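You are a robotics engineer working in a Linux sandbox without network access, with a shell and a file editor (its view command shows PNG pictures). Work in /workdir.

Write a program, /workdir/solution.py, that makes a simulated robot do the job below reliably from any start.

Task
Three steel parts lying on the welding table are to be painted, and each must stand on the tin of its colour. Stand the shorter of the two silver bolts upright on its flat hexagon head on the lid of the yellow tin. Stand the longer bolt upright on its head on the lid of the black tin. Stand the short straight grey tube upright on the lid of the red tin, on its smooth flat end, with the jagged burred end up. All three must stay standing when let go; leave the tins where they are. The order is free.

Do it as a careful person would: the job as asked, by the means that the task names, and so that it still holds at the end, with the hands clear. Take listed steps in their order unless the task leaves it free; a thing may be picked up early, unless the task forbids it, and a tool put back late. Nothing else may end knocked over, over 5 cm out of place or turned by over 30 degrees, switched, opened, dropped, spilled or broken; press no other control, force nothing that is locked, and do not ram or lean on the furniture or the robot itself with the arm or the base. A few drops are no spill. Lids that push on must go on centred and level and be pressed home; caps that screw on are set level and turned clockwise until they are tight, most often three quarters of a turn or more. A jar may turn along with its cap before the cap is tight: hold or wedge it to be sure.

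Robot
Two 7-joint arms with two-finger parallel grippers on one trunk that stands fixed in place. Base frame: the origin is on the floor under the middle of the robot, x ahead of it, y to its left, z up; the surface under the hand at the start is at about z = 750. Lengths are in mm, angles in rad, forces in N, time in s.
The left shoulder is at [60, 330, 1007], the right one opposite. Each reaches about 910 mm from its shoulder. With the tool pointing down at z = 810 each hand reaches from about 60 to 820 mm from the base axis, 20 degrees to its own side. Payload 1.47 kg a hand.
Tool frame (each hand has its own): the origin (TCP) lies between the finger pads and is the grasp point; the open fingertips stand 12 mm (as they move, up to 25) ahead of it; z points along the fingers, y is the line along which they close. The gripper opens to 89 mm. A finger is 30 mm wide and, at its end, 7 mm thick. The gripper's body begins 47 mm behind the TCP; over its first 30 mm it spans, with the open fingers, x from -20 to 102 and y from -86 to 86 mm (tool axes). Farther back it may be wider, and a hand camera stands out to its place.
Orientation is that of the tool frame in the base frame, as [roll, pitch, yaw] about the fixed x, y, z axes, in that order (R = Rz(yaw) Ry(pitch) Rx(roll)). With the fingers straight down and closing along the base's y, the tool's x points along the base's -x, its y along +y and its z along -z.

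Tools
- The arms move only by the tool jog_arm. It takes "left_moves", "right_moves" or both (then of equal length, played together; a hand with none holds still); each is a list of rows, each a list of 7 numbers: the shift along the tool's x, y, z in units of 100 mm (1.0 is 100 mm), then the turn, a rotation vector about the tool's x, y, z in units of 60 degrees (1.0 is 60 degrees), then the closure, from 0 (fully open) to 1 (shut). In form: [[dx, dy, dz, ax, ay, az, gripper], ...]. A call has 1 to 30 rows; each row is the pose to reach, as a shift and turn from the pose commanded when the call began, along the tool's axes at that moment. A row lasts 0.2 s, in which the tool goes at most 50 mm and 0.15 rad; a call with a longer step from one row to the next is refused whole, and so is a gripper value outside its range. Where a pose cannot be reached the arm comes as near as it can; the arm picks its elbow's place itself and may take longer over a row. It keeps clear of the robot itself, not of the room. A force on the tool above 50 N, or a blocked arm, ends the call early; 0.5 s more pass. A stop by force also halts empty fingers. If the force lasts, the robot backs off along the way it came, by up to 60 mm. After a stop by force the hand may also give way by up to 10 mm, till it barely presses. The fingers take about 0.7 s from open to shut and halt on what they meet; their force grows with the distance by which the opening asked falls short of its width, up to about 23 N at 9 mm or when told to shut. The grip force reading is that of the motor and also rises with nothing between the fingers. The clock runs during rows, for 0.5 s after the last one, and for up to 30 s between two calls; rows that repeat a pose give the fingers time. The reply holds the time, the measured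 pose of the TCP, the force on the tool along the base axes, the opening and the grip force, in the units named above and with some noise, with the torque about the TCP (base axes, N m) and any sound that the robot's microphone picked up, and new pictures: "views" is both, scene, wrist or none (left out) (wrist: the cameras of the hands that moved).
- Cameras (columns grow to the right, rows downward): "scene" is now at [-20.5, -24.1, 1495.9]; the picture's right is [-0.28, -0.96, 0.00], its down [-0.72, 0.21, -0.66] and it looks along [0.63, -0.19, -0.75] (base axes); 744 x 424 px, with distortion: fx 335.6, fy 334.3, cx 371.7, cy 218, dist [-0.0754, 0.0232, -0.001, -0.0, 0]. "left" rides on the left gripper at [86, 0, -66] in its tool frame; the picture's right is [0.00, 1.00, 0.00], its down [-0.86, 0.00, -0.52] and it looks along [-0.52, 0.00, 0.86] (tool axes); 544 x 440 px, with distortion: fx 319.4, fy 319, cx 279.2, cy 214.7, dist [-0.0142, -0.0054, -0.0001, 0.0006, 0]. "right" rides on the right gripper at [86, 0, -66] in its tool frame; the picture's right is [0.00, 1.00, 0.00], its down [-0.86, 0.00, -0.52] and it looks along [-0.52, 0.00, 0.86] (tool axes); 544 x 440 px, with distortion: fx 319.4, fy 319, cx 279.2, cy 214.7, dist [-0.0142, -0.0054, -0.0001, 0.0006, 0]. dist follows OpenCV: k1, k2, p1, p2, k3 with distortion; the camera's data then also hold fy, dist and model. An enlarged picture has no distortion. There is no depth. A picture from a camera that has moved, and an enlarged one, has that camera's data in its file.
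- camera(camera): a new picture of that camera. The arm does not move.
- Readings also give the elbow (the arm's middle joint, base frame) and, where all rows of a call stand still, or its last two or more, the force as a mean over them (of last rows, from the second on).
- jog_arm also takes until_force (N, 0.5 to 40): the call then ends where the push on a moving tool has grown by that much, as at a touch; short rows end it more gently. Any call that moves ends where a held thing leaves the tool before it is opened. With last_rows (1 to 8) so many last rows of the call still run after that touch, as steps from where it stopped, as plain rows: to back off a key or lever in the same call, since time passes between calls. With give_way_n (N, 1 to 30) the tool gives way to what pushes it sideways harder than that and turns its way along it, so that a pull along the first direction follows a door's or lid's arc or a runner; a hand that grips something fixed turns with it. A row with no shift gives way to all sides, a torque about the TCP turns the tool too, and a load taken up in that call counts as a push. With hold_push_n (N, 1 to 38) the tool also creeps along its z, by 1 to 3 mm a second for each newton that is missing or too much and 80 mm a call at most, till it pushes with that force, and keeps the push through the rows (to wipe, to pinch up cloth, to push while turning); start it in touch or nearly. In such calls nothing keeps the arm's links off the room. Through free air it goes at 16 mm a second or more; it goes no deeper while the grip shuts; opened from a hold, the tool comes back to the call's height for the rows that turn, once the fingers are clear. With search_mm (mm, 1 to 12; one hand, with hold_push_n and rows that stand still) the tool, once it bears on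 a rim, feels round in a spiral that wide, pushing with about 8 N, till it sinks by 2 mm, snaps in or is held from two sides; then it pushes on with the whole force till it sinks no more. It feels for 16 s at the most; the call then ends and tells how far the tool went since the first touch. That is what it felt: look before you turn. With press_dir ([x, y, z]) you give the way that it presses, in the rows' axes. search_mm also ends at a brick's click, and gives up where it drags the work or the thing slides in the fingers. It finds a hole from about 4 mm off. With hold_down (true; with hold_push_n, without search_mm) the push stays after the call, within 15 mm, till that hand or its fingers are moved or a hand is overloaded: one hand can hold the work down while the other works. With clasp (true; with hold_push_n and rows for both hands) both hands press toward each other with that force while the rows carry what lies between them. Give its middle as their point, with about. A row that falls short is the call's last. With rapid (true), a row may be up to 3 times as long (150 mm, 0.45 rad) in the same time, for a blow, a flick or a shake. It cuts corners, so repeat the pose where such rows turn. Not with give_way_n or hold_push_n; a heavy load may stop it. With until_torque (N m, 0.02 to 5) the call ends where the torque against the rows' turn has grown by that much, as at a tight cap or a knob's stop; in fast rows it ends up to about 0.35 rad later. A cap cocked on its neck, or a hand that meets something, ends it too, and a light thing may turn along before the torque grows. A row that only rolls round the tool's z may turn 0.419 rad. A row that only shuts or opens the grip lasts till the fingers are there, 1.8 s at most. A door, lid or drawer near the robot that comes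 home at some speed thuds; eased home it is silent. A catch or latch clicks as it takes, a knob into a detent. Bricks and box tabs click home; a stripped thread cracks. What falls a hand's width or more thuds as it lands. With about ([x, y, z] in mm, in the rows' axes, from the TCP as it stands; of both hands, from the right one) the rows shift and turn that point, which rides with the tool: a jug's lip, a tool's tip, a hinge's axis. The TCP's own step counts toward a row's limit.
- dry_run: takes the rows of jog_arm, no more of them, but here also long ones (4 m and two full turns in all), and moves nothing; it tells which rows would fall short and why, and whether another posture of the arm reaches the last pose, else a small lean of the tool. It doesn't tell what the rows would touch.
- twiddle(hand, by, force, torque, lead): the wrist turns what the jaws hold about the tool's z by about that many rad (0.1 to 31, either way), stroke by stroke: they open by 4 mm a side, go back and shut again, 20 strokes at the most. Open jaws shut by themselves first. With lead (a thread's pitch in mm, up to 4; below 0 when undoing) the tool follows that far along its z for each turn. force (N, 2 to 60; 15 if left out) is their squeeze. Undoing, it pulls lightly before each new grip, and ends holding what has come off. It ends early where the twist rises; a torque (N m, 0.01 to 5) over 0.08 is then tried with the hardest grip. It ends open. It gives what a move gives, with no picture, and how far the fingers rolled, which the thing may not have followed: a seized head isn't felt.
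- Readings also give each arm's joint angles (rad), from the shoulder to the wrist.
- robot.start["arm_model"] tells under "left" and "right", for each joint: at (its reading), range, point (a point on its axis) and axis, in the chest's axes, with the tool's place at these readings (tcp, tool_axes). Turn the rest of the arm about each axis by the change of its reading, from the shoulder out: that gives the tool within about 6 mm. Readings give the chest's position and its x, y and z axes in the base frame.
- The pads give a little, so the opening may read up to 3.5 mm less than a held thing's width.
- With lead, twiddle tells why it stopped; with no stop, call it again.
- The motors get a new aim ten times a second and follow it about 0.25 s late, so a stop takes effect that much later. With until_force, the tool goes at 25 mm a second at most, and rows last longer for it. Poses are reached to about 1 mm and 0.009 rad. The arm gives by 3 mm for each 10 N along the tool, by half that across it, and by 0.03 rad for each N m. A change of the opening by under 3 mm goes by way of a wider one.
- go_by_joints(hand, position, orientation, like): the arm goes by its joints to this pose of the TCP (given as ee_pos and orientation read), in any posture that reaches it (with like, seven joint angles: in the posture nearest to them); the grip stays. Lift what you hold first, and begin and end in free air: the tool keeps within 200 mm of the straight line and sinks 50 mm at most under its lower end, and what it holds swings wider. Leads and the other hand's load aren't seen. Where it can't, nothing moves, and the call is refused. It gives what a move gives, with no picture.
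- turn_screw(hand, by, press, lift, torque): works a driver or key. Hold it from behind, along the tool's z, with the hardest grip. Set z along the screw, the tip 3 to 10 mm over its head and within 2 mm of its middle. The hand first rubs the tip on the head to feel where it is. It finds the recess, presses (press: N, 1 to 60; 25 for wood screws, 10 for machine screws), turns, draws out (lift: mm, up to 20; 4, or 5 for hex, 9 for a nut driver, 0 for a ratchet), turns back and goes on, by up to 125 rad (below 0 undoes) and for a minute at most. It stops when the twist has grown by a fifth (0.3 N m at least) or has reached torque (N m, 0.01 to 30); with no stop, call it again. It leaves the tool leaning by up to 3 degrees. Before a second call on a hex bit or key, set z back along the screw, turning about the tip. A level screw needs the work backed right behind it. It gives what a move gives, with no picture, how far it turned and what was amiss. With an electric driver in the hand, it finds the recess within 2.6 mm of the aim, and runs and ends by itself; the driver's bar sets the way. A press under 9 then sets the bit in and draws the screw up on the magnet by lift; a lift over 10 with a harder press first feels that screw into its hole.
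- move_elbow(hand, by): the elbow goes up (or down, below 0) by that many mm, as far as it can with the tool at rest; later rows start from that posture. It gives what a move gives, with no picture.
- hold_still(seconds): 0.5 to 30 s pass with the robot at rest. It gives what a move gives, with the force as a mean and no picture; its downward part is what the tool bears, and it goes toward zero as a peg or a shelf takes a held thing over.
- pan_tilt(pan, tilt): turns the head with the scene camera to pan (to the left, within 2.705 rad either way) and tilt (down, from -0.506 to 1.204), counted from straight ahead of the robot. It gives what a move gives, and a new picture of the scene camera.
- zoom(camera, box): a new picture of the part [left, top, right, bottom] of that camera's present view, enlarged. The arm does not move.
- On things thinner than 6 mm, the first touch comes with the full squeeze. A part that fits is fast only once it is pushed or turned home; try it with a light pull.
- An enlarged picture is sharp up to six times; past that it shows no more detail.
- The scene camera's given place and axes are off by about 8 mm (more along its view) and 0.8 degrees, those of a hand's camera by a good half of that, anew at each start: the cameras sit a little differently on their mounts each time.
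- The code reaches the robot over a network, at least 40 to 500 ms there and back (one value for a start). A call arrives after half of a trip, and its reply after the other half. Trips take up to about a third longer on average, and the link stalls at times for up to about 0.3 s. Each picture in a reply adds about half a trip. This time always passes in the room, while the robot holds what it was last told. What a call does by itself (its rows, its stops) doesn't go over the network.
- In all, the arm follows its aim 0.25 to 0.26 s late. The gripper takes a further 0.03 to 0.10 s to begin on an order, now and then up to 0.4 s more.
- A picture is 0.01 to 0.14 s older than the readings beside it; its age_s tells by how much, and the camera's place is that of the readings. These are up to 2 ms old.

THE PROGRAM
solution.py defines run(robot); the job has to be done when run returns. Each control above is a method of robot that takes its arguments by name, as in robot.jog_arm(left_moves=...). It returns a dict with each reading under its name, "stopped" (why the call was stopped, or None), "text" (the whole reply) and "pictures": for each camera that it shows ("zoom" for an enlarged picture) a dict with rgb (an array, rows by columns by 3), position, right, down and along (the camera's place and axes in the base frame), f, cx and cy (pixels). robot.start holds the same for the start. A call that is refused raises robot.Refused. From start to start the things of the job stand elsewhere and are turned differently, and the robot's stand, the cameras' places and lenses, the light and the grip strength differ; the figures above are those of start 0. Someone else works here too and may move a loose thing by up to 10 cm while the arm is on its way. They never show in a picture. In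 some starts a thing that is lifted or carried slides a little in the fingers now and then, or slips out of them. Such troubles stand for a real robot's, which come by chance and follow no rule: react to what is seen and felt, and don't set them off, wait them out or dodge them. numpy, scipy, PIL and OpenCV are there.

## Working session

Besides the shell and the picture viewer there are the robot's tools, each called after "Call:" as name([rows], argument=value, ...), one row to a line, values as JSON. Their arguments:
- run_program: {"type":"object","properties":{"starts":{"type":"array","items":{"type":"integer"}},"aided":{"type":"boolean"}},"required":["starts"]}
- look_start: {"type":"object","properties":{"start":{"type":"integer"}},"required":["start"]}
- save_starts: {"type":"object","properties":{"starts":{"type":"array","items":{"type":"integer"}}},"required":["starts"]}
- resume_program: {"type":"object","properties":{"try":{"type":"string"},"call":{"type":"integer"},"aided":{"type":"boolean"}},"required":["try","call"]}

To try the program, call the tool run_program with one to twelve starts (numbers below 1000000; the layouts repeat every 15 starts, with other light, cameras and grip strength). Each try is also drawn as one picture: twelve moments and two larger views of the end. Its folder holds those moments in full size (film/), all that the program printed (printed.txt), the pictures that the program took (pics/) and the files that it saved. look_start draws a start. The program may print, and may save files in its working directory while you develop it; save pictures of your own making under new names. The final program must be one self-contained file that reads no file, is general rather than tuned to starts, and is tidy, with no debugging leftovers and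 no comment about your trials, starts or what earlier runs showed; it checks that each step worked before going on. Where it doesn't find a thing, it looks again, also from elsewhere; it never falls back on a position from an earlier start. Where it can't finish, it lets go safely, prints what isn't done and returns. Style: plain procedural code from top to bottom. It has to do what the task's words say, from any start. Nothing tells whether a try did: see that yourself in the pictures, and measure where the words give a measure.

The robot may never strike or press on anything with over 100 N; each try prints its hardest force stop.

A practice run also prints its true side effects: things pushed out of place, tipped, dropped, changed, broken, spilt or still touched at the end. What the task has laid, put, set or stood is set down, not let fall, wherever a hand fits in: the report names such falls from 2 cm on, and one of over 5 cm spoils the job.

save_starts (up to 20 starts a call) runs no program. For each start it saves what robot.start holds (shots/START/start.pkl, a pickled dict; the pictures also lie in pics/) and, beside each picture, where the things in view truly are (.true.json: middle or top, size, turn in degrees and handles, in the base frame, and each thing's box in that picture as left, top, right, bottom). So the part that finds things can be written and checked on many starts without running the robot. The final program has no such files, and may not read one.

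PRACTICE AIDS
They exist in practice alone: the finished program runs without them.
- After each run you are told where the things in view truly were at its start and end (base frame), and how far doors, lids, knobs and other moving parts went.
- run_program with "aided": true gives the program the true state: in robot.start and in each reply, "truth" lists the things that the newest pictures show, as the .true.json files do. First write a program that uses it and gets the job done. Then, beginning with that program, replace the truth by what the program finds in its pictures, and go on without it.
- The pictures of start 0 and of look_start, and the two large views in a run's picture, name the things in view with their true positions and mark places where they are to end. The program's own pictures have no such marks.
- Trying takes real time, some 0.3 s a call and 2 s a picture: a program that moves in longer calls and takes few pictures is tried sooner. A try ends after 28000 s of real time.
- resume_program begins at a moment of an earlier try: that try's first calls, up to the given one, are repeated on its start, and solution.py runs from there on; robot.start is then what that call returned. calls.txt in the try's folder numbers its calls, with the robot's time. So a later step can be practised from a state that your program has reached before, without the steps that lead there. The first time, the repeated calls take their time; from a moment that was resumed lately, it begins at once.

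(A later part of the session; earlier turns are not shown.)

```bash
cd /workdir; cat dev/b_motion.py dev/d_plan.py
```

```text
# ---------------------------------------------------------------- moving

def tool_pose(world, hand):
    pose = np.eye(4)
    pose[:3, :3] = Rotation.from_euler("xyz", world["reply"][hand + "_orientation"]).as_matrix()
    pose[:3, 3] = world["reply"][hand + "_ee_pos"]
    return pose


def joints_now(world, hand):
    return np.array(world["reply"][hand + "_joint angles"])


def finger_gap(world, hand):
    return world["reply"][hand + "_finger_gap"]


def is_at(world, hand, goal):
    miss = np.linalg.inv(tool_pose(world, hand)) @ goal
    return np.linalg.norm(miss[:3, 3]) < 5 and Rotation.from_matrix(miss[:3, :3]).magnitude() < 0.06


def follow(world, hand, poses, **options):
    """Take the tool through stacked poses, one to a row. True if nothing stopped the move."""
    for first in range(0, len(poses), 24):
        changes = np.linalg.inv(tool_pose(world, hand)) @ poses[first:first + 24]
        turns = Rotation.from_matrix(changes[:, :3, :3]).as_rotvec()
        rows = np.c_[changes[:, :3, 3] / 100, turns / (60 * DEG), np.full(len(turns), world["closure"][hand])]
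        try:
            world["reply"] = world["robot"].jog_arm(**{hand + "_moves": rows.tolist()}, **options)
        except world["robot"].Refused:
            say("JOG REFUSED")  # DEV
            return False
        log(world, hand, "jog %d" % len(rows), poses[first:first + 24][-1])  # DEV
        if world["reply"]["stopped"]:
            return False
    return True


def jog(world, hand, goal, step=25.0, **options):
    """Go straight to a pose, by step mm a row. True if nothing stopped the move."""
    start = tool_pose(world, hand)
    turn = Rotation.from_matrix(goal[:3, :3] @ start[:3, :3].T).as_rotvec()
    count = 2 + int(max(np.linalg.norm(goal[:3, 3] - start[:3, 3]) / step, np.linalg.norm(turn) / 0.12))
    poses = np.linspace(start, goal, count)
    poses[:, :3, :3] = Rotation.from_rotvec(np.linspace(0, turn, count)).as_matrix() @ start[:3, :3]
    return follow(world, hand, poses[1:], **options)


def nudge(world, hand, by, step=15.0, **options):
    return jog(world, hand, shifted(tool_pose(world, hand), by), step, **options)


def touch_down(world, hand, depth):
    """Sink slowly by up to depth mm. True if the move ended early, as at a touch."""
    return not nudge(world, hand, -depth * UP, step=0.8, until_force=3.0)


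def set_fingers(world, hand, *gaps):
    """Take the fingers through the given openings, with the tool at rest."""
    rows = [[0.0] * 6 + [float(np.clip(1 - gap / FULL_GAP, 0, 1))] for gap in gaps]
    if rows[-1][6] != world["closure"][hand]:
        world["closure"][hand] = rows[-1][6]
        world["reply"] = world["robot"].jog_arm(**{hand + "_moves": rows + rows[-1:]})
        log(world, hand, "fingers")  # DEV


def plan_route(world, hand, goal, like, load, steady):
    """The lowest clear way across, from over the tool to over the goal, as tool poses and joint angles.

    The joints turn evenly on the way; if steady, the tool is also kept from sagging.
    """
    arm, posts = world["arms"][hand], obstacles(world)
    ladders = []
    for end, joints in ((tool_pose(world, hand), joints_now(world, hand)),
                        (goal, inverse(arm, goal[None], like[None])[0][0])):
        rungs = np.array([shifted(end, height * UP) for height in range(20, 300, 20)])
        raised, reached = inverse(arm, rungs, np.tile(joints, (len(rungs), 1)))
        ladders.append([(end, joints), *zip(rungs[reached], raised[reached])])
    best, best_room = None, 0.0
    pairs = sorted(itertools.product(*ladders), key=lambda pair: sum((rung[2, 3] - TABLE_Z) ** 4 for rung, _ in pair))
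    for (first, first_joints), (last, last_joints) in pairs:
        tools = forward(arm, np.linspace(first_joints, last_joints, 11))[0]
        count = 2 + int(10 * np.linalg.norm(np.diff(tools, axis=0) / [0.17, 0.17, 0.17, 30], axis=(1, 2)).max())
        path = np.linspace(first_joints, last_joints, count)
        tools, points, _ = forward(arm, path)
        sag = steady * np.maximum(np.linspace(first[2, 3], last[2, 3], count) - tools[:, 2, 3], 0)[:, None] * UP
        tools = np.array([first, *shifted(tools, sag)[1:-1], last])
        room = min(clearance(tools, points + sag[:, None], finger_gap(world, hand), posts).min(),
                   tools[:, 2, 3].min() - TABLE_Z - 35)
        if load is not None:
            centres = apply(tools, load[:, :3])
            room = min(room, gap_to_posts(centres, load[:, 3], posts).min(), centres[..., 2].min() - TABLE_Z - 15)
        if room > best_room + 1:
            best, best_room = (tools, path), room
        if room >= 24:
            break
    say("route", round(best_room), best and best[0][[0, -1], 2, 3].round())  # DEV
    return best


def swing(world, hand, tools, path):
    """Go by the joints along a route; where that is refused, in shorter legs."""
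    angles = Rotation.from_matrix(tools[-1, :3, :3]).as_euler("xyz")
    try:
        world["reply"] = world["robot"].go_by_joints(
            hand=hand, position=tools[-1, :3, 3].tolist(), orientation=angles.tolist(), like=path[-1].tolist())
    except world["robot"].Refused:
        say("SWING REFUSED", np.round(path[-1] - path[0], 1))  # DEV
        half = len(path) // 2
        return (half > 4 and swing(world, hand, tools[:half + 1], path[:half + 1])
                and swing(world, hand, tools[half:], path[half:]))
    log(world, hand, "swing %.2f" % np.abs(path[-1] - joints_now(world, hand)).max(), tools[-1])  # DEV
    return not world["reply"]["stopped"]


def travel(world, hand, goal, like, load=None, steady=False):
    """Take the hand to a pose in free air, in a posture like the given one. load: spheres round what it holds."""
    route = plan_route(world, hand, goal, like, load, steady)
    if route is None:
        return False
    tools, path = route
    world["parked"].discard(hand)
    return ((is_at(world, hand, tools[0]) or jog(world, hand, tools[0]))
            and (follow(world, hand, tools[1:]) if steady else swing(world, hand, tools, path))
            and is_at(world, hand, tools[-1])
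            and (is_at(world, hand, goal) or jog(world, hand, goal, step=15.0))
            and is_at(world, hand, goal))


def park(world, hand):
    """Take a hand to its own side, out of the way of the other arm and of the head's view."""
    arm = world["arms"][hand]
    shoulder = arm["points"][0]
    goals = make_pose([shoulder[0] + 320, shoulder[1] * 1.3, LID_Z + 220], np.arange(0, 360, 20) * DEG, np.pi)
    for _ in range(3):
        if hand in world["parked"]:
            return
        joints, reached = inverse(arm, goals)
        best = np.argmin(np.abs(joints[:, 6] - 0.6 * joints_now(world, hand)[6]) + 100 * ~reached)
        if travel(world, hand, goals[best], joints[best]):
            world["parked"].add(hand)
        else:
            nudge(world, hand, 50 * UP, until_force=8.0)


def make_way_for(world, hand):
    park(world, HANDS[1 - HANDS.index(hand)])


# ---------------------------------------------------------------- planning

def rate_poses(world, hand, tools, gap, posts):
    """Joint angles for stacked tool poses, and a cost that is infinite where a pose won't do."""
    arm = world["arms"][hand]
    joints, reached = inverse(arm, tools)
    points = forward(arm, joints)[1]
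    room = clearance(tools, points, gap, posts)
    stretch = np.linalg.norm(points[:, 5] - points[:, 0], axis=1)
    across = -tools[:, 1, 3] * np.sign(points[:, 0, 1])
    spare = np.minimum(joints - arm["limits"][0], arm["limits"][1] - joints).min(1)
    cost = (np.maximum(0, 35 - room) ** 2 / 100 + np.maximum(0, stretch - 615) / 10
            + np.maximum(0, across - 150) / 50 + 5 * np.maximum(0, 0.45 - spare)
            + 8 * np.maximum(0, 0.35 - np.abs(joints[:, 5])))
    for failed in world["shunned"][hand]:
        unlike = np.linalg.norm((tools - failed) / [1, 1, 1, 150], axis=(1, 2))
        cost += 6 * np.exp(-unlike ** 2)
    return joints, np.where(reached & (room > 0), cost, np.inf)


def rate_targets(world, name, hand, grip, targets):
    """Like rate_poses, for poses of a part that the hand holds with the given grip."""
    posts = obstacles(world, without=name)
    middle = middle_of(name, targets[0])
    beneath = (np.linalg.norm(posts[:, :2] - middle[:2], axis=1) < posts[:, 2]) & (posts[:, 3] < middle[2])
    posts[beneath, 3] -= 25
    return rate_poses(world, hand, targets @ grip["pose"], grip["opening"], posts)


def best_way(world, name, hand, grip, pose, before=None):
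    """How best to hold a part in a pose, from any side if it stands; before: the joint angles till then."""
    poses = make_pose(pose[:3, 3], np.arange(0, 360, 8) * DEG) if is_upright(pose) else pose[None]
    joints, cost = rate_targets(world, name, hand, grip, poses)
    if before is not None:
        cost += 0.4 * np.linalg.norm(joints - before, axis=1)
    best = np.argmin(cost)
    return dict(pose=poses[best], joints=joints[best], cost=cost[best])


def lid_pose(world, name):
    return shifted(world["poses"][PARTS[name]["tin"]], TIN_HEIGHT * UP)


def direct_plans(world, name):
    """Plans with each hand and grip that can stand the part on its tin, whether or not it can be taken so."""
    plans = []
    for hand, lean in itertools.product(HANDS, (32, 38, 44, 50)):
        grip = side_grip(name, PARTS[name]["holds"][0], lean * DEG, room=26.0)
        take = best_way(world, name, hand, grip, world["poses"][name])
        put = best_way(world, name, hand, grip, lid_pose(world, name))
        put["cost"] += abs(lean - 44) / 12
        if np.isfinite(put["cost"]):
            plans.append(dict(hand=hand, grip=grip, take=take, put=put, cost=take["cost"] + put["cost"]))
    return plans


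def free_spots(world, name):
    """Places to lay a part down: where it is, and among the places where the parts were first seen."""
    first = world["first places"]
    starts = np.array([first[part] for part in PARTS if part in first])
    hull = cv2.convexHull(np.float32(list(first.values())))
    spots = [spot for spot in np.vstack(starts[:, None] + grid([0, -60, 60], [0, -60, 60]))
             if cv2.pointPolygonTest(hull, spot.tolist(), True) > -45]
    spots = np.array([middle_of(name, world["poses"][name])[:2]] + spots)
    posts = obstacles(world, without=name)
    room = (np.linalg.norm(spots[:, None] - posts[:, :2], axis=2) - posts[:, 2]).min(1)
    return spots[room >= min(PARTS[name]["length"] / 2 + 15, room.max())]


def layover_plans(world, name, direct):
    """Plans that lay the part down anew, so that one of the direct plans can take it from there."""
    pose = world["poses"][name]
    headings = np.arange(0, 360, 20) * DEG
    spots = free_spots(world, name)
    targets = lying_pose(name, np.repeat(spots, len(headings), 0), np.tile(headings, len(spots)))
    easiest = sorted(direct, key=lambda plan: plan["put"]["cost"])[:3]
    onward = np.min([2 * rate_targets(world, name, plan["hand"], plan["grip"], targets)[1] + plan["put"]["cost"]
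                     for plan in easiest], 0)
    onward += np.linalg.norm((targets - pose) / [2, 2, 2, 100], axis=(1, 2))
    order = np.argsort(onward)[:60]

    grips = [side_grip(name, hold, lean * DEG, 14.0, flipped) for hold, lean, flipped
             in itertools.product(PARTS[name]["holds"], (0, -20, 20, -36, 36, -50, 50), (False, True))]
    if name != "tube" and not is_upright(pose):
        grips += [end_grip(name, lean * DEG, flipped)
                  for lean, flipped in itertools.product((-22, 22, -38, 38), (False, True))]
    plans = []
    for hand, (rank, grip) in itertools.product(HANDS, enumerate(grips)):
        take = best_way(world, name, hand, grip, pose)
        plans.append(dict(hand=hand, grip=grip, take=take, cost=take["cost"] + min(rank / 5, 4)))
    plans = sorted(plans, key=lambda plan: plan["cost"])[:12]
    for plan in plans:
        joints, cost = rate_targets(world, name, plan["hand"], plan["grip"], targets[order])
        cost += onward[order] + 0.4 * np.linalg.norm(joints - plan["take"]["joints"], axis=1)
        best = np.argmin(cost)
        plan["put"] = dict(pose=targets[order[best]], joints=joints[best])
        plan["cost"] += cost[best]
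    return plans


def plan_move(world, name):
    """How to move a part: straight to its tin if there is room, else to a better pose on the table."""
    direct = direct_plans(world, name)
    if not direct:
        return None
    best = min(direct, key=lambda plan: plan["cost"])
    if best["cost"] > min(plan["put"]["cost"] for plan in direct) + 3 + 2 * min(world["attempts"][name], 3):
        layover = min(layover_plans(world, name, direct), key=lambda plan: plan["cost"])
        if np.isfinite(layover["cost"]):
            return layover
    best["put"] = best_way(world, name, best["hand"], best["grip"], lid_pose(world, name), best["take"]["joints"])
    return best if np.isfinite(best["cost"]) else None
```

```bash
cd /workdir; cat dev/c_vision.py
```

```text
# ---------------------------------------------------------------- pictures

def make_view(picture, offset=(0.0, 0.0, 0.0)):
    """A picture without distortion, with its projection; offset corrects the camera's place."""
    lens = np.array([[picture["f"], 0, picture["cx"]],
                     [0, picture.get("fy", picture["f"]), picture["cy"]], [0, 0, 1.0]])
    rgb = np.ascontiguousarray(picture["rgb"])
    if picture.get("dist") is not None:
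        maps = cv2.initUndistortRectifyMap(lens, np.array(picture["dist"], float), None, lens,
                                           rgb.shape[1::-1], cv2.CV_32FC1)
        rgb = cv2.remap(rgb, *maps, cv2.INTER_CUBIC, borderMode=cv2.BORDER_REPLICATE)
    axes = np.array([picture["right"], picture["down"], picture["along"]])
    return dict(rgb=rgb, f=picture["f"], eye=picture["position"] + np.array(offset), axes=axes,
                matrix=lens @ axes, open=np.ones(rgb.shape[:2], np.uint8))


def project(view, points):
    seen = (points - view["eye"]) @ view["matrix"].T
    return seen[..., :2] / np.maximum(seen[..., 2:], 1.0)


def pixels_per_mm(view, point):
    return view["f"] / max((point - view["eye"]) @ view["axes"][2], 50.0)


def pixel_indices(view, spots):
    """Row and column of each spot, and whether it lies in the picture and is not covered."""
    height, width = view["open"].shape
    columns, rows = np.rint(spots[..., 0]).astype(int), np.rint(spots[..., 1]).astype(int)
    inside = (columns > 1) & (columns < width - 2) & (rows > 1) & (rows < height - 2)
    rows, columns = rows * inside, columns * inside
    return rows, columns, inside & (view["open"][rows, columns] > 0)


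def covered(view, solids):
    """The view with all that lies behind the given convex solids masked out."""
    mask = view["open"].copy()
    for corners in solids:
        corners = corners[(corners - view["eye"]) @ view["axes"][2] > 10]
        if len(corners) > 2:
            cv2.fillConvexPoly(mask, cv2.convexHull(np.rint(project(view, corners)).astype(np.int32)), 0)
    return dict(view, open=mask)


def circle(radius, height, degrees):
    """Points and tangents of a circle round the z axis, six numbers to a row."""
    c, s = np.cos(np.multiply(degrees, DEG)), np.sin(np.multiply(degrees, DEG))
    return np.c_[radius * c, radius * s, height + 0 * c, -s, c, 0 * c]


def finger_solids(tool, gap):
    tip, y = fingertip_reach(gap), gap / 2
    blocks = [grid([-16, 16], [y - 0.5, y + 9], [tip + 1, tip - 45]),
              grid([-16, 16], [y, y + 13], [tip - 17, tip - 45]),
              grid([-16, 20], [y, y + 26], [tip - 40, tip - 70])]
    return [apply(tool, block * [1, side, 1]) for block in blocks for side in (1, -1)]


def tin_solids(places):
    rim = circle(TIN_RADIUS + 1, 0, np.arange(0, 360, 15))[:, :3]
    return [np.vstack([rim + [*place, TABLE_Z], rim + [*place, LID_Z]]) for place in places]


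def log_grey(view, sigma):
    grey = np.log(view["rgb"].astype(np.float32).mean(2) + 20)
    return cv2.GaussianBlur(grey, (0, 0), sigma)


def edge_maps(view, point, slacks, firm=1.0):
    """Strength of sharp edges from 0 to 1, in eight directions for each slack (mm at the point)."""
    scale = pixels_per_mm(view, point)
    sigma = max(0.7, 0.4 * scale)
    slopes = []
    for blur in (sigma, 3 * sigma + 1):
        grey = log_grey(view, blur)
        slopes.append((cv2.Sobel(grey, -1, 1, 0) / 8, cv2.Sobel(grey, -1, 0, 1) / 8))
    (across, down), soft = slopes
    faint = max(2.5 * np.percentile(np.hypot(across - soft[0], down - soft[1]), 40), 0.005)
    direction, maps = np.arctan2(across, -down), []
    for angle in np.arange(8) * np.pi / 8:
        c, s = float(np.cos(angle)), float(np.sin(angle))
        size = np.maximum(np.abs(across * s - down * c) - 0.7 * np.abs(soft[0] * s - soft[1] * c) - faint, 0)
        maps.append(np.float32(size / (size + 2 * firm * faint) * np.maximum(np.cos(2 * (direction - angle)), 0)))
    sizes = [2 * int(slack * scale + 0.5) + 1 for slack in slacks]
    return np.stack([cv2.dilate(layer, cv2.getStructuringElement(cv2.MORPH_ELLIPSE, (size, size)))
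                     for size in sizes for layer in maps])


def edge_support(view, maps, points, tangents, slack_index=0):
    """How strong an edge the picture has at each point along its tangent, and whether it is in view."""
    spots = project(view, points)
    way = project(view, points + tangents) - spots
    bins = np.rint(np.arctan2(way[..., 1], way[..., 0]) * 8 / np.pi).astype(int) % 8
    rows, columns, visible = pixel_indices(view, spots)
    return maps[bins + 8 * slack_index, rows, columns] * visible, visible


def climb(score, start, steps, rounds):
    """The best value near start on ever finer grids, and its score; score takes rows of values."""
    best, steps = np.array(start, float), np.array(steps, float)
    pattern = grid(*[[0, -1, 1, -2, 2]] * len(steps))
    for _ in range(rounds):
        trials = best + pattern * steps
        scores = score(trials)
        best, steps = trials[np.argmax(scores)], steps * 0.6
    return best, scores.max()


def camera_offset(picture, tool, gap):
    """Where a hand camera really sits, as a shift in the tool frame, from the outline of the fingers."""
    tip, y = fingertip_reach(gap), gap / 2
    corners = np.array([[-15.5, y + 0.5, tip - 24], [-15.5, y + 0.5, tip], [15.5, y + 0.5, tip],
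                        [15.5, y + 7.5, tip], [15.5, y + 7.5, tip - 18]])
    edges = np.vstack([np.c_[np.linspace(a, b, 14)[2:-2], np.tile(unit(b - a), (10, 1))]
                       for a, b in zip(corners, corners[1:])])
    edges = np.vstack([edges, edges * [1, -1, 1, 1, -1, 1]])
    view = make_view(picture)
    maps = edge_maps(view, tool[:3, 3], [0.0], firm=4.0)

    def score(offsets):
        points = apply(tool, edges[:, :3] - offsets[:, None])
        return edge_support(view, maps, points, edges[:, 3:] @ tool[:3, :3].T)[0].mean(1)

    across = np.arange(-13, 14.0)
    trials = grid(across, across, np.arange(-28, 29, 2.0)) @ view["axes"] @ tool[:3, :3]
    return climb(score, trials[np.argmax(score(trials))], [0.6] * 3, 3)


# ---------------------------------------------------------------- outlines

def lines(sides, start, end, count, toward=0.0):
    """Points and tangents of lines along the z axis, at the given places along y."""
    places = grid([toward], sides, np.linspace(start, end, count))
    return np.c_[places, np.tile(UP, (len(places), 1))]


def crosswise(samples):
    return np.c_[samples[:, :3], np.tile([0, 1, 0], (len(samples), 1))]


def jagged(height, side=0):
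    """Edges that run across a tube's rim, as those of burrs do."""
    rim = circle(17.3, height, side + np.linspace(-50, 50, 7))
    return np.vstack([np.c_[rim[:, :3], rim[:, 3:] * slant + UP] for slant in (-0.8, 0.8)])


def outline(name):
    """The edges that a round thing shows to an eye on its +x side.

    A feature has a weight (below zero where there should be no edge), is exact or loose in
    its place, and is made of pieces that show always, or only from above or below along the axis.
    """
    exact, loose, always, above, below = 0, 1, 0, 1, -1
    near = np.linspace(-60, 60, 5)
    far = near + 180
    if name in TINS:
        around = np.arange(0, 360, 15)
        features = [
            (2, exact, [(circle(34.8, 100, around), always), (circle(36.6, 100, around + 7), always)]),
            (1, exact, [(circle(43, 100, around), always)]),
            (1, exact, [(lines([-41.5, 41.5], 8, 80, 6), always), (circle(43, 2, near), always),
                        (circle(43, 90, near), always)]),
            (-1, exact, [(circle(30, 100, around), always)]),
            (-1, exact, [(circle(41.5, z, near), always) for z in (15, 25, 75)])]
    elif name == "tube":
        features = [
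            (2, exact, [(lines([-16.7, 16.7], 3, 100, 10), always)]),
            (1.5, exact, [(circle(17, 0, near), always), (circle(17, 0, far), below)]),
            (2, loose, [(jagged(108), always), (jagged(108, 180), above)]),
            (-1.5, loose, [(jagged(2), always)]),
            (-2, loose, [(circle(17, z, [-35, 35]), always) for z in range(9, 100, 10)]),
            (-1, exact, [(circle(17, -7, near), above), (circle(17, -7, far), below),
                         (lines([-16.7, 16.7], -14, -8, 2), always),
                         (circle(18, 118, near), below), (circle(18, 118, far), above)])]
    else:
        end = PARTS[name]["length"]
        wide = np.array([-65, -50, -25, 0, 25, 50, 65])
        features = [
            (0.7, exact, [(lines([-6.6, 6.6], 14, end - 1, 8), always)]),
            (2, loose, [(circle(6.6, z, [-45, 0, 45]), always) for z in np.linspace(16, end - 2, 8)]),
            (0.7, exact, [(lines([-11.8, 11.8], 2, 8, 3), always)]),
            (1.5, exact, [(circle(11.2, 0.3, wide), always), (circle(11.2, 0.3, far), below),
                          (circle(11.2, 9, wide), always)]),
            (0.7, exact, [(circle(6.6, end, near), always), (circle(6.6, end, far), above)]),
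            (-0.7, exact, [(circle(11.2, z, [-20, 20]), always) for z in (4, 5, 6.5)]),
            (-1.5, loose, [(crosswise(lines([-9.5, 9.5], 22, end, 8)), always)]),
            (-0.5, exact, [(lines([-13, 13], 22, end, 4), always)]),
            (-1, loose, [(circle(6, end + beyond, side[1:4]), seen)
                         for beyond in (6, 10) for side, seen in ((near, below), (far, above))]),
            (-0.7, loose, [(circle(12, -9, near[1:4]), above), (circle(12, -9, far[1:4]), below)])]
    rows = np.vstack([np.c_[samples, np.tile([seen, slack, k], (len(samples), 1))]
                      for k, (_, slack, pieces) in enumerate(features) for samples, seen in pieces])
    return dict(points=rows[:, :3], tangents=rows[:, 3:6], shown=rows[:, 6], slack=rows[:, 7].astype(int),
                member=np.eye(len(features))[rows[:, 8].astype(int)],
                weights=np.array([feature[0] for feature in features]))


OUTLINES = {name: outline(name) for name in (*TINS, *PARTS)}


def facing(view, poses):
    """The stacked poses, each turned about its own z so that its x faces the camera."""
    axis, turned = poses[:, :3, 2], poses.copy()
    turned[:, :3, 1] = unit(np.cross(axis, view["eye"] - poses[:, :3, 3]))
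    turned[:, :3, 0] = np.cross(turned[:, :3, 1], axis)
    return turned


def match(view, maps, name, poses):
    """For stacked poses: how well the picture shows the thing's outline there, at most 1."""
    model = OUTLINES[name]
    poses = facing(view, poses)
    eyes = (view["eye"] - poses[:, None, :3, 3]) @ poses[:, :3, :3]
    points = model["points"].copy()
    flanks = points[:, 0] == 0
    nearness = (points[flanks, 1] / max(np.median(eyes[..., 0]), 80.0)) ** 2
    points[flanks, 1] /= np.sqrt(1 - nearness)
    tangents = model["tangents"] @ poses[:, :3, :3].transpose(0, 2, 1)
    support, visible = edge_support(view, maps, apply(poses, points), tangents, model["slack"])
    shown = model["shown"] * (eyes[..., 2] - points[:, 2]) >= 0
    counted = np.maximum((shown & visible) @ model["member"], 0.6 * (shown @ model["member"]))
    means = (support * shown) @ model["member"] / np.maximum(counted, 1)
    global MEANS; MEANS = means  # DEV
    return means @ model["weights"] / model["weights"].clip(0).sum()


def thread_share(view, grey, name, poses):
    """For stacked poses: the share of the shading along a bolt's shank that repeats with its thread."""
    along = np.linspace(HEAD_HEIGHT, PARTS[name]["length"], 4 * THREAD_TURNS + 1)
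    points = np.vstack([circle(6.5, along, np.full(len(along), angle))[:, :3] for angle in (-20, 20)])
    spots = project(view, apply(facing(view, poses), points)).astype(np.float32)
    shading = cv2.remap(grey, spots, None, cv2.INTER_LINEAR).reshape(len(poses), 2, -1).mean(1)
    ripple = np.diff(shading) * pixel_indices(view, spots[:, 1:len(along)])[2]
    power = np.abs(np.fft.rfft(ripple * np.hanning(len(along) + 1)[1:-1] ** 0.5)) ** 2
    return power[:, THREAD_TURNS] / (power[:, 3:19].sum(1) + 0.05)


def burr_share(view, grey, pose):
    """Of the roughness along a tube's two rims, the share of the top one."""
    angles, roughness = np.arange(-66, 67, 3), []
    for end in (0.0, PARTS["tube"]["length"]):
        arcs = np.stack([circle(17.3, end + z, angles)[:, :3] for z in range(-4, 5)])
        spots = project(view, apply(facing(view, pose[None])[0], arcs)).astype(np.float32)
        shading = cv2.remap(grey, spots, None, cv2.INTER_LINEAR)
        steps = (shading[2:] - shading[:-2]) * pixel_indices(view, spots[1:-1])[2]
        kinks = np.abs(steps[:, :-4] - 2 * steps[:, 2:-2] + steps[:, 4:])
        roughness.append(np.median(kinks, 1).max() + 0.005)
    return roughness[1] / sum(roughness)


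def resting_poses(name, upright, floor, values):
    """Poses for rows of x, y and, for a thing that lies, its heading."""
    if upright:
        return make_pose(np.c_[values[:, :2], np.full(len(values), floor)])
    return lying_pose(name, values[:, :2], values[:, 2], floor)


def matching_maps(view, focus):
    """Edge maps for a rough and for a fine fit of things near a point."""
    sharp, near, loose = np.split(edge_maps(view, focus, [0.3, 0.9, 2.0]), 3)
    return np.vstack([loose, loose]), np.vstack([0.5 * sharp + 0.35 * near + 0.15 * loose, loose])


def spot_things(view, name, upright, floor, centre, reach, count, heading=None):
    """The best few fits (quality, pose) of a thing that rests within reach of a point.

    Thread and burrs tell what it is and which way it lies, unless that is known as a heading.
    """
    places = centre + grid(*[np.arange(-reach, reach + 1, 4.0)] * 2)
    level = floor + (TIN_HEIGHT if name in TINS else 8)
    focus = np.r_[centre, level]
    rough, fine = matching_maps(view, focus)
    scale = pixels_per_mm(view, focus)
    grey = log_grey(view, max(0.4, 0.5 * scale))
    if reach > 60:
        rows, columns, visible = pixel_indices(view, project(view, np.c_[places, np.full(len(places), level)]))
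        size = 1 + int(scale * (90 if name in TINS else 45 if name == "tube" else 14))
        places = places[cv2.blur(rough.max(0), (size, size))[rows, columns] * visible > 0.12]
    trials = places
    if not upright:
        headings = np.arange(0, 360, 8) * DEG if heading is None else [heading]
        trials = np.c_[np.repeat(places, len(headings), 0), np.tile(headings, len(places))]

    def shape(values, maps):
        return match(view, maps, name, resting_poses(name, upright, floor, values))

    def thread(values):
        return thread_share(view, grey, name, resting_poses(name, upright, floor, values))

    def for_all(score):
        return np.concatenate([score(trials[k:k + 500]) for k in range(0, len(trials), 500)] + [[]])

    threaded = name.endswith("bolt") and heading is None
    bonus = 0.0
    if threaded:
        bonus = for_all(thread)
        likely = np.argsort(-bonus)[:4000]
        trials, bonus = trials[likely], 0.5 * np.minimum(bonus[likely], 0.6)
    scores = for_all(lambda values: shape(values, rough)) + bonus
    fits = []
    while len(fits) < count and len(trials):
        first = trials[np.argmax(scores)]
        values, quality = climb(lambda values: shape(values, fine), first, [1.5, 1.5, 3 * DEG][:len(first)], 5)
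        pose = resting_poses(name, upright, floor, values[None])[0]
        if threaded:
            quality *= min(1.0, thread(values[None])[0] / 0.45)
        elif name == "tube" and heading is None:
            quality *= min(1.0, burr_share(view, grey, pose) / 0.72)
        fits.append((quality, pose))
        apart = np.linalg.norm(trials[:, :2] - first[:2], axis=1) > (40 if name in TINS else 14)
        other = apart | (np.cos(trials - first)[:, 2:] < 0).any(1)
        trials, scores = trials[other], scores[other]
    return sorted(fits, key=lambda fit: -fit[0])


def name_tin(view, pose):
    """Which tin stands there, by the paint under its rim; None if the picture doesn't tell."""
    wall = np.vstack([circle(41.5, z, np.linspace(-60, 60, 16))[:, :3] for z in (64, 70, 76, 81)])
    rows, columns, visible = pixel_indices(view, project(view, apply(facing(view, pose[None])[0], wall)))
    paint = view["rgb"][rows, columns] / (np.median(view["rgb"][view["open"] > 0], 0) + 1)
    red, green, blue = paint.T
    yellow = np.minimum(red, green) > 1.8 * blue
    reddish = ~yellow & (red > 1.45 * np.maximum(green, blue))
    black = ~yellow & ~reddish & (paint.max(1) < 0.74)
    shares = (np.array([yellow, black, reddish]) & visible).mean(1)
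    global RGB; RGB = (shares.round(2), np.median(paint, 0).round(2))  # DEV
    return TINS[np.argmax(shares)] if shares.max() > 0.4 else None
```

```bash
cd /workdir; cat dev/e_look.py dev/f_main.py dev/z_dev.py
```

```text
# ---------------------------------------------------------------- looking

def view_from(world, camera, picture):
    """A camera's picture as a view from its corrected place, with the fingers masked out."""
    if camera == "scene":
        return make_view(picture, world["offsets"][camera])
    tool = tool_pose(world, camera)
    view = make_view(picture, tool[:3, :3] @ world["offsets"][camera])
    return covered(view, finger_solids(tool, finger_gap(world, camera)))


def glance(world, hand):
    return view_from(world, hand, world["robot"].camera(camera=hand)["pictures"][hand])


def zoom_on(world, camera, picture, point, half):
    """A new, enlarged view of what lies within half mm of a point in the camera's picture."""
    view = view_from(world, camera, picture)
    size = np.array(view["open"].shape[::-1])
    extent = size * min(0.5, half * pixels_per_mm(view, point) / size[1])
    centre = np.clip(project(view, point), extent, size - extent)
    box = np.rint([*(centre - extent), *(centre + extent)]).astype(int).tolist()
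    return view_from(world, camera, world["robot"].zoom(camera=camera, box=box)["pictures"]["zoom"])


def head_look(world, point, half):
    for hand in HANDS:
        park(world, hand)
    return zoom_on(world, "scene", world["head picture"], point, half)


def hand_look(world, point, half, slant, without, tried):
    """An enlarged view of a point from a hand, about slant off the vertical and not from where it was tried."""
    yaws, tilts = grid(np.arange(0, 360, 20) * DEG, np.arange(-60, 61, 15) * DEG).T
    eyes = make_pose(point, yaws, np.pi + tilts) @ make_pose([0, 0, -300.0])
    goals = eyes @ make_pose([0, 0, 0], 0, CAMERA_TILT) @ make_pose(-CAMERA_PLACE)
    sight_lines = np.linspace(point, eyes[:, :3, 3], 16, axis=1)[:, 2:]
    sight_room = gap_to_posts(sight_lines, np.zeros(14), obstacles(world, without))
    drawback = 8 * np.abs(np.abs(tilts) - slant) + np.maximum(0, 50 - sight_room) / 6
    for eye in tried:
        drawback += np.maximum(0, 200 - np.linalg.norm(eyes[:, :3, 3] - eye, axis=1)) / 25
    for _ in range(3):
        options = []
        for hand in HANDS:
            joints, cost = rate_poses(world, hand, goals, FULL_GAP, obstacles(world))
            cost += drawback + 0.5 * np.linalg.norm(joints - joints_now(world, hand), axis=1)
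            cost[goals[:, 2, 3] < LID_Z + 60] = np.inf
            options.append((cost.min(), hand, np.argmin(cost), joints))
        cost, hand, best, joints = min(options)
        if not np.isfinite(cost):
            break
        make_way_for(world, hand)
        if travel(world, hand, goals[best], joints[best]):
            set_fingers(world, hand, FULL_GAP)
            tried.append(eyes[best, :3, 3])
            picture = world["robot"].camera(camera=hand)["pictures"][hand]
            calibrate(world, hand, picture)
            return zoom_on(world, hand, picture, point, half)
        world["shunned"][hand].append(goals[best])
    return None


def calibrate(world, hand, picture):
    """Improve the place of a hand's camera from its picture, till that place is well known."""
    if world["calibration"][hand] < 0.6:
        offset, quality = camera_offset(picture, tool_pose(world, hand), finger_gap(world, hand))
        say("calibrate", hand, offset.round(1), round(quality, 2))  # DEV
        if quality > world["calibration"][hand]:
            world["offsets"][hand], world["calibration"][hand] = offset, quality


def sightings(world, view, name, centre, reach):
    """Likely fits (quality, pose) of a thing near a point, the best first, however it may rest."""
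    count = 3 + reach // 50
    if name in TINS:
        fits = [fit for fit in spot_things(view, name, True, TABLE_Z, centre, reach, count)
                if name_tin(view, fit[1]) == name]
    else:
        tins = [world["poses"][tin][:2, 3] for tin in TINS if tin in world["poses"]]
        table_view = covered(view, tin_solids(tins))
        fits = []
        for upright in (False, True):
            fits += spot_things(table_view, name, upright, TABLE_Z, centre, reach, count)
            for place in tins:
                if np.abs(place - centre).max() < reach + 20:
                    fits += spot_things(view, name, upright, LID_Z, place, 40, 3)
    fits = sorted(fits, key=lambda fit: -fit[0])
    note(world, view, name, centre, reach, fits)  # DEV
    return [fit for fit in fits if fit[0] > LIKELY]


def inspect(world, name, guess):
    """Look closely at where a thing seems to be. True if it is there; its pose is then noted."""
    middle, tried = middle_of(name, guess), []
    slant = (45 if name in TINS else 60) * DEG * is_upright(guess)
    for _ in range(3):
        view = hand_look(world, middle, 105, slant, name, tried)
        fits = sightings(world, view, name, middle[:2], 56) if view else []
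        if fits and fits[0][0] > SURE:
            world["poses"][name] = fits[0][1]
            world["first places"].setdefault(name, middle_of(name, fits[0][1])[:2])
            return True
        if not fits and len(tried) != 1:
            break
    return False


def search(world, name, near):
    """Look for a thing all over the table, beginning near a place: with the head, then with the hands."""
    def by_distance(places):
        return sorted(places, key=lambda place: np.linalg.norm(place - near))

    leads = []
    for place in [near] + by_distance(grid([330, 590, 880], [-380, 0, 380])):
        leads += sightings(world, head_look(world, np.r_[place, TABLE_Z + 20], 170), name, place, 260)
        if any(quality > SURE + 0.1 * (name == "tube") for quality, _ in leads):
            break
    for _, pose in sorted(leads, key=lambda fit: -fit[0])[:3]:
        if inspect(world, name, pose):
            if name in TINS:
                world["head errors"].append(world["offsets"]["scene"] + (world["poses"][name] - pose)[:3, 3])
                world["offsets"]["scene"] = np.mean(world["head errors"], 0)
            return True

    tins = [world["poses"][tin][:2, 3] for tin in TINS if tin in world["poses"]]
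    hidden = [place + 90 * unit(place) for place in tins]
    for place in [near] + by_distance(hidden) + by_distance(grid(range(300, 1000, 200), range(-400, 401, 200))):
        view = hand_look(world, np.r_[place, TABLE_Z], 150, 15 * DEG, name, [])
        fits = sightings(world, view, name, place, 160) if view else []
        if fits and inspect(world, name, fits[0][1]):
            return True
    return False


def is_still_there(world, name):
    """Whether the head sees a thing in its noted pose."""
    pose = world["poses"][name]
    middle = middle_of(name, pose)
    fits = sightings(world, head_look(world, middle, 110), name, middle[:2], 28)
    return any(quality > max(SURE, fits[0][0]) - 0.05 and seen[:3, 2] @ pose[:3, 2] > 0.97
               and mismatch(name, seen, pose) < 14 for quality, seen in fits)


def survey(world):
    """Bring the noted poses of all things up to date; what can't be found is left out."""
    for name in (*TINS, *PARTS):
        near = world["last places"].get(name, np.array([560.0, 80.0]))
        if name in world["poses"]:
            if is_still_there(world, name) or inspect(world, name, world["poses"][name]):
                continue
            near = middle_of(name, world["poses"].pop(name))[:2]
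        if world["vain searches"][name] < 2 and not search(world, name, near):
            world["vain searches"][name] += 1


def refit(world, hand, name, tolerance):
    """A thing's pose as seen from where the hand is; None if it isn't within tolerance of its noted pose."""
    pose, view = world["poses"][name], glance(world, hand)
    reach = 60 if name in TINS else 24
    fits = spot_things(view, name, is_upright(pose), floor_of(pose), middle_of(name, pose)[:2], reach, 8, heading_of(pose))
    note(world, view, name, middle_of(name, pose)[:2], reach, fits)  # DEV
    quality, seen = max(fits, key=lambda fit: fit[0] + 0.1 * (mismatch(name, fit[1], pose) < tolerance))
    return seen if quality > 0.2 and mismatch(name, seen, pose) < tolerance else None


# ---------------------------------------------------------------- handling

def is_holding(world, hand, grip):
    return (abs(finger_gap(world, hand) - grip["width"] + 1) < 4 and world["reply"][hand + "_grasp_force"] > 4
            and "left the tool" not in (world["reply"]["stopped"] or ""))


def let_go(world, hand, grip, upright):
    """Open gently and draw the hand clear: back from a standing part, up from a lying one."""
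    set_fingers(world, hand, grip["width"] + 1, grip["width"] + 7, grip["opening"])
    nudge(world, hand, 65 * (-tool_pose(world, hand)[:3, 2] if upright else UP))


def take(world, name, plan):
    """Close the hand on a part. True if it then holds the part; if not, the hand is drawn clear."""
    hand, grip, pose = plan["hand"], plan["grip"], plan["take"]["pose"]
    upright = is_upright(pose)
    make_way_for(world, hand)
    set_fingers(world, hand, grip["opening"])
    if not travel(world, hand, shifted(pose @ grip["pose"], (100 if upright else 60) * UP), plan["take"]["joints"]):
        return False
    if not upright:
        pose = refit(world, hand, name, 18)
        if pose is None:
            return False
        world["poses"][name] = pose
    goal = pose @ grip["pose"]
    ready = (jog(world, hand, shifted(goal, (90 if upright else 45) * UP), step=5.0, until_force=5.0)
             and jog(world, hand, shifted(goal, (0 if upright else 4) * UP), step=5.0, until_force=5.0))
    if ready and not upright:
        if touch_down(world, hand, 14):
            stretch = (fingertip_reach(grip["width"]) - fingertip_reach(grip["opening"])) * -goal[2, 2]
            goal[2, 3] = tool_pose(world, hand)[2, 3] + stretch + 1.2
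        ready = jog(world, hand, goal) and refit(world, hand, name, 8) is not None
    if ready and is_at(world, hand, goal):
        set_fingers(world, hand, grip["width"] + 8, 0)
        if is_holding(world, hand, grip):
            return True
        set_fingers(world, hand, grip["opening"])
    let_go(world, hand, grip, upright)
    return False


def carry(world, name, plan, way):
    """Bring the held part over the pose in which it is to be put. True if it is still held there."""
    hand, grip = plan["hand"], plan["grip"]
    load = part_spheres(name)
    load[:, :3] = apply(np.linalg.inv(grip["pose"]), load[:, :3])
    hover = shifted(way["pose"] @ grip["pose"], 40 * UP)
    for steady in (True, False):
        arrived = travel(world, hand, hover, way["joints"], load, steady)
        if arrived or not is_holding(world, hand, grip):
            break
    return arrived and is_holding(world, hand, grip)


def set_down(world, name, plan, way):
    """Put the held part on the table or on its tin, and let go once it bears there. True if that was done."""
    hand, grip, target = plan["hand"], plan["grip"], way["pose"].copy()
    tin = PARTS[name]["tin"] if way is plan["put"] and is_upright(target) else None
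    if not carry(world, name, plan, way):
        return False
    if tin:
        seen = refit(world, hand, tin, 16)
        if seen is None:
            return False
        world["poses"][tin], target[:2, 3] = seen, seen[:2, 3]
    goal = target @ grip["pose"]
    bears = (jog(world, hand, shifted(goal, 12 * UP), step=4.0, until_force=5.0) and touch_down(world, hand, 22)
             and np.linalg.norm(tool_pose(world, hand)[:2, 3] - goal[:2, 3]) < 6)
    say("bears", bears, "dz", round(tool_pose(world, hand)[2, 3] - goal[2, 3], 1))  # DEV
    if not bears or not is_holding(world, hand, grip) or (tin and refit(world, hand, tin, 15) is None):
        return False
    held(world, name, hand, grip)  # DEV
    let_go(world, hand, grip, is_upright(target))
    world["poses"][name] = target
    return True


def move_part(world, name, plan):
    """Carry out a plan. A part that can't be put where it is to go is laid back; one that slips out is left."""
    hand, grip = plan["hand"], plan["grip"]
    show_plan(world, name, plan)  # DEV
    if not take(world, name, plan):
        say("TAKE FAILED")  # DEV
        aimed = plan["take"]["pose"]
        if inspect(world, name, aimed) and mismatch(name, world["poses"][name], aimed) < 15:
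            world["shunned"][hand].append(aimed @ grip["pose"])
        return
    del world["poses"][name]
    world["fallen"].discard(name)
    for way in (plan["put"], plan["take"]):
        if set_down(world, name, plan, way):
            return
        if not is_holding(world, hand, grip):
            break
        say("SET DOWN FAILED")  # DEV
        world["shunned"][hand].append(way["pose"] @ grip["pose"])
    else:
        touch_down(world, hand, tool_pose(world, hand)[2, 3] - TABLE_Z)
    say("LOST", name, tool_pose(world, hand)[:3, 3].round())  # DEV
    last = tool_pose(world, hand) @ np.linalg.inv(grip["pose"])
    world["last places"][name] = middle_of(name, last)[:2]
    world["fallen"].add(name)
    let_go(world, hand, grip, is_upright(last))


def is_done(world, name):
    """Whether a part was last seen standing well on the lid of its tin, and was set there."""
    if name not in world["poses"] or PARTS[name]["tin"] not in world["poses"] or name in world["fallen"]:
        return False
    return is_upright(world["poses"][name]) and mismatch(name, world["poses"][name], lid_pose(world, name)) < 20


def next_move(world):
    """The next part to move and its plan. The farthest tin comes first, so no hand reaches past a standing part."""
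    names = [name for name in PARTS if name in world["poses"] and PARTS[name]["tin"] in world["poses"]
             and not is_done(world, name) and world["attempts"][name] < ATTEMPTS_PER_PART]
    for name in sorted(names, key=lambda name: -lid_pose(world, name)[0, 3]):
        plan = plan_move(world, name)
        if plan:
            return name, plan
        say("NO PLAN", name)  # DEV
    return None, None


# ---------------------------------------------------------------- the job

def run(robot):
    world = {
        "robot": robot,
        "reply": robot.pan_tilt(pan=0.0, tilt=0.9),
        "arms": {hand: read_arm(robot.start, hand) for hand in HANDS},
        "closure": dict.fromkeys(HANDS, 0.0),
        "parked": set(),
        "shunned": {hand: [] for hand in HANDS},
        "offsets": dict.fromkeys(("scene", *HANDS), np.zeros(3)),
        "calibration": dict.fromkeys(HANDS, 0.0),
        "head errors": [],
        "poses": {},
        "first places": {},
        "last places": {},
        "fallen": set(),
        "attempts": Counter(),
        "vain searches": Counter(),
    }
    world["head picture"] = world["reply"]["pictures"]["scene"]

    while True:
        survey(world)
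        name, plan = next_move(world)
        if plan is None:
            break
        world["attempts"][name] += 1
        move_part(world, name, plan)

    for hand in HANDS:
        park(world, hand)
    for name, part in PARTS.items():
        if not is_done(world, name):
            print(f"Not done: the {name} was not seen standing on the {part['tin']}.")


import pickle, sys, time, traceback
NAMES={'40 mm hex bolt':'short bolt','55 mm hex bolt':'long bolt','tube stub':'tube','black enamel tin':'black tin','yellow enamel tin':'yellow tin','primer tin':'red tin'}
REC=[]; LINES=[]; TRUTH={}; LAST={}
np.set_printoptions(precision=2,suppress=True,linewidth=250,legacy='1.25' if np.__version__[0]=='2' else False)
def say(*a): LINES.append('%6.1f '%LAST.get('clock',0)+' '.join(map(str,a)))
class Spy:
    def __init__(s,r): s.r=r; s.start=r.start; s.Refused=r.Refused
    def __getattr__(s,k):
        def f(**kw):
            try: r=getattr(s.r,k)(**kw)
            except s.Refused as e: say('refused',k,str(e)[:200]); raise
            if 'clock' in r: LAST['clock']=r['clock']
            if r.get('pictures'):
                LAST['cam']=kw.get('camera','scene'); TRUTH.clear(); TRUTH.update({NAMES[t['name']]:t for t in r.get('truth') or [] if t['name'] in NAMES})
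            return r
        return f
def log(world, hand, what, goal=None):
    r=world['reply']; s=''
    if goal is not None:
        m=np.linalg.inv(tool_pose(world,hand))@goal
        s='miss %.1f %.3f'%(np.linalg.norm(m[:3,3]),Rotation.from_matrix(m[:3,:3]).magnitude())
    say('   .',hand[0],what,r[hand+'_ee_pos'],s,'gap',r[hand+'_finger_gap'],r[hand+'_grasp_force'],'F',r[hand+'_contact_force'],'q',np.round(joints_now(world,hand),2),(r['stopped'] or '')[:110],'THUD' if 'thud' in r['text'] else '')
def brief(name,p):
    return '%s %s%s'%(middle_of(name,p)[:2].round().astype(int),'up' if is_upright(p) else '%d'%(heading_of(p)/DEG),' lid' if floor_of(p)>800 else '')
def note(world,view,name,centre,reach,fits):
    f=sys._getframe(1); tag=f.f_code.co_name
    if tag=='sightings': tag=f.f_back.f_code.co_name
    if tag=='refit': tag+=str(f.f_locals['tolerance'])
    t=TRUTH.get(name)
    err=' TRUE %s yaw %d tilt %d'%(np.round(t['centre']).astype(int),t['yaw'],t.get('tilt',0)) if t else ''
    say('#%d'%len(REC),tag,LAST['cam'],name,'; '.join('%.2f %s'%(q,brief(name,p)) for q,p in fits[:2]),err)
    v=dict(view); v['rgb']=cv2.imencode('.png',view['rgb'])[1]; v['open']=cv2.imencode('.png',view['open'])[1]
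    REC.append(dict(tag=tag,cam=LAST['cam'],name=name,view=v,centre=centre,reach=reach,fits=fits,truth=dict(TRUTH),poses=dict(world['poses'])))
def held(world,name,hand,grip):
    t=TRUTH.get(name); p=tool_pose(world,hand)@np.linalg.inv(grip['pose'])
    if t and is_upright(p): say('held',name,np.round(t['centre']-middle_of(name,p),1),'tilt',t.get('tilt'))
def show_plan(world,name,p):
    if sum('FAILED' in l for l in LINES)>6: raise RuntimeError('too many failures')
    g=p['grip']
    say('== PLAN',name,p['hand'],'STAND' if is_upright(p['put']['pose']) else 'lay','lean %d w%d'%(np.degrees(np.arcsin(-g['pose'][2,2])),g['width']),'cost %.1f'%p['cost'],brief(name,p['take']['pose']),'->',brief(name,p['put']['pose']))
job=run
def run(robot):
    t0=time.time()
    try: job(Spy(robot))
    except Exception: say('CRASH',traceback.format_exc()); print(traceback.format_exc()[-700:])
    finally:
        pickle.dump(REC,open('rec.pkl','wb')); open('log.txt','w').write('\n'.join(LINES)+'\n')
    print('clock %d real %d'%(LAST['clock'],time.time()-t0),{k:sum(k in l for l in LINES) for k in ('PLAN','LOST','FAILED','REFUSED')})
```

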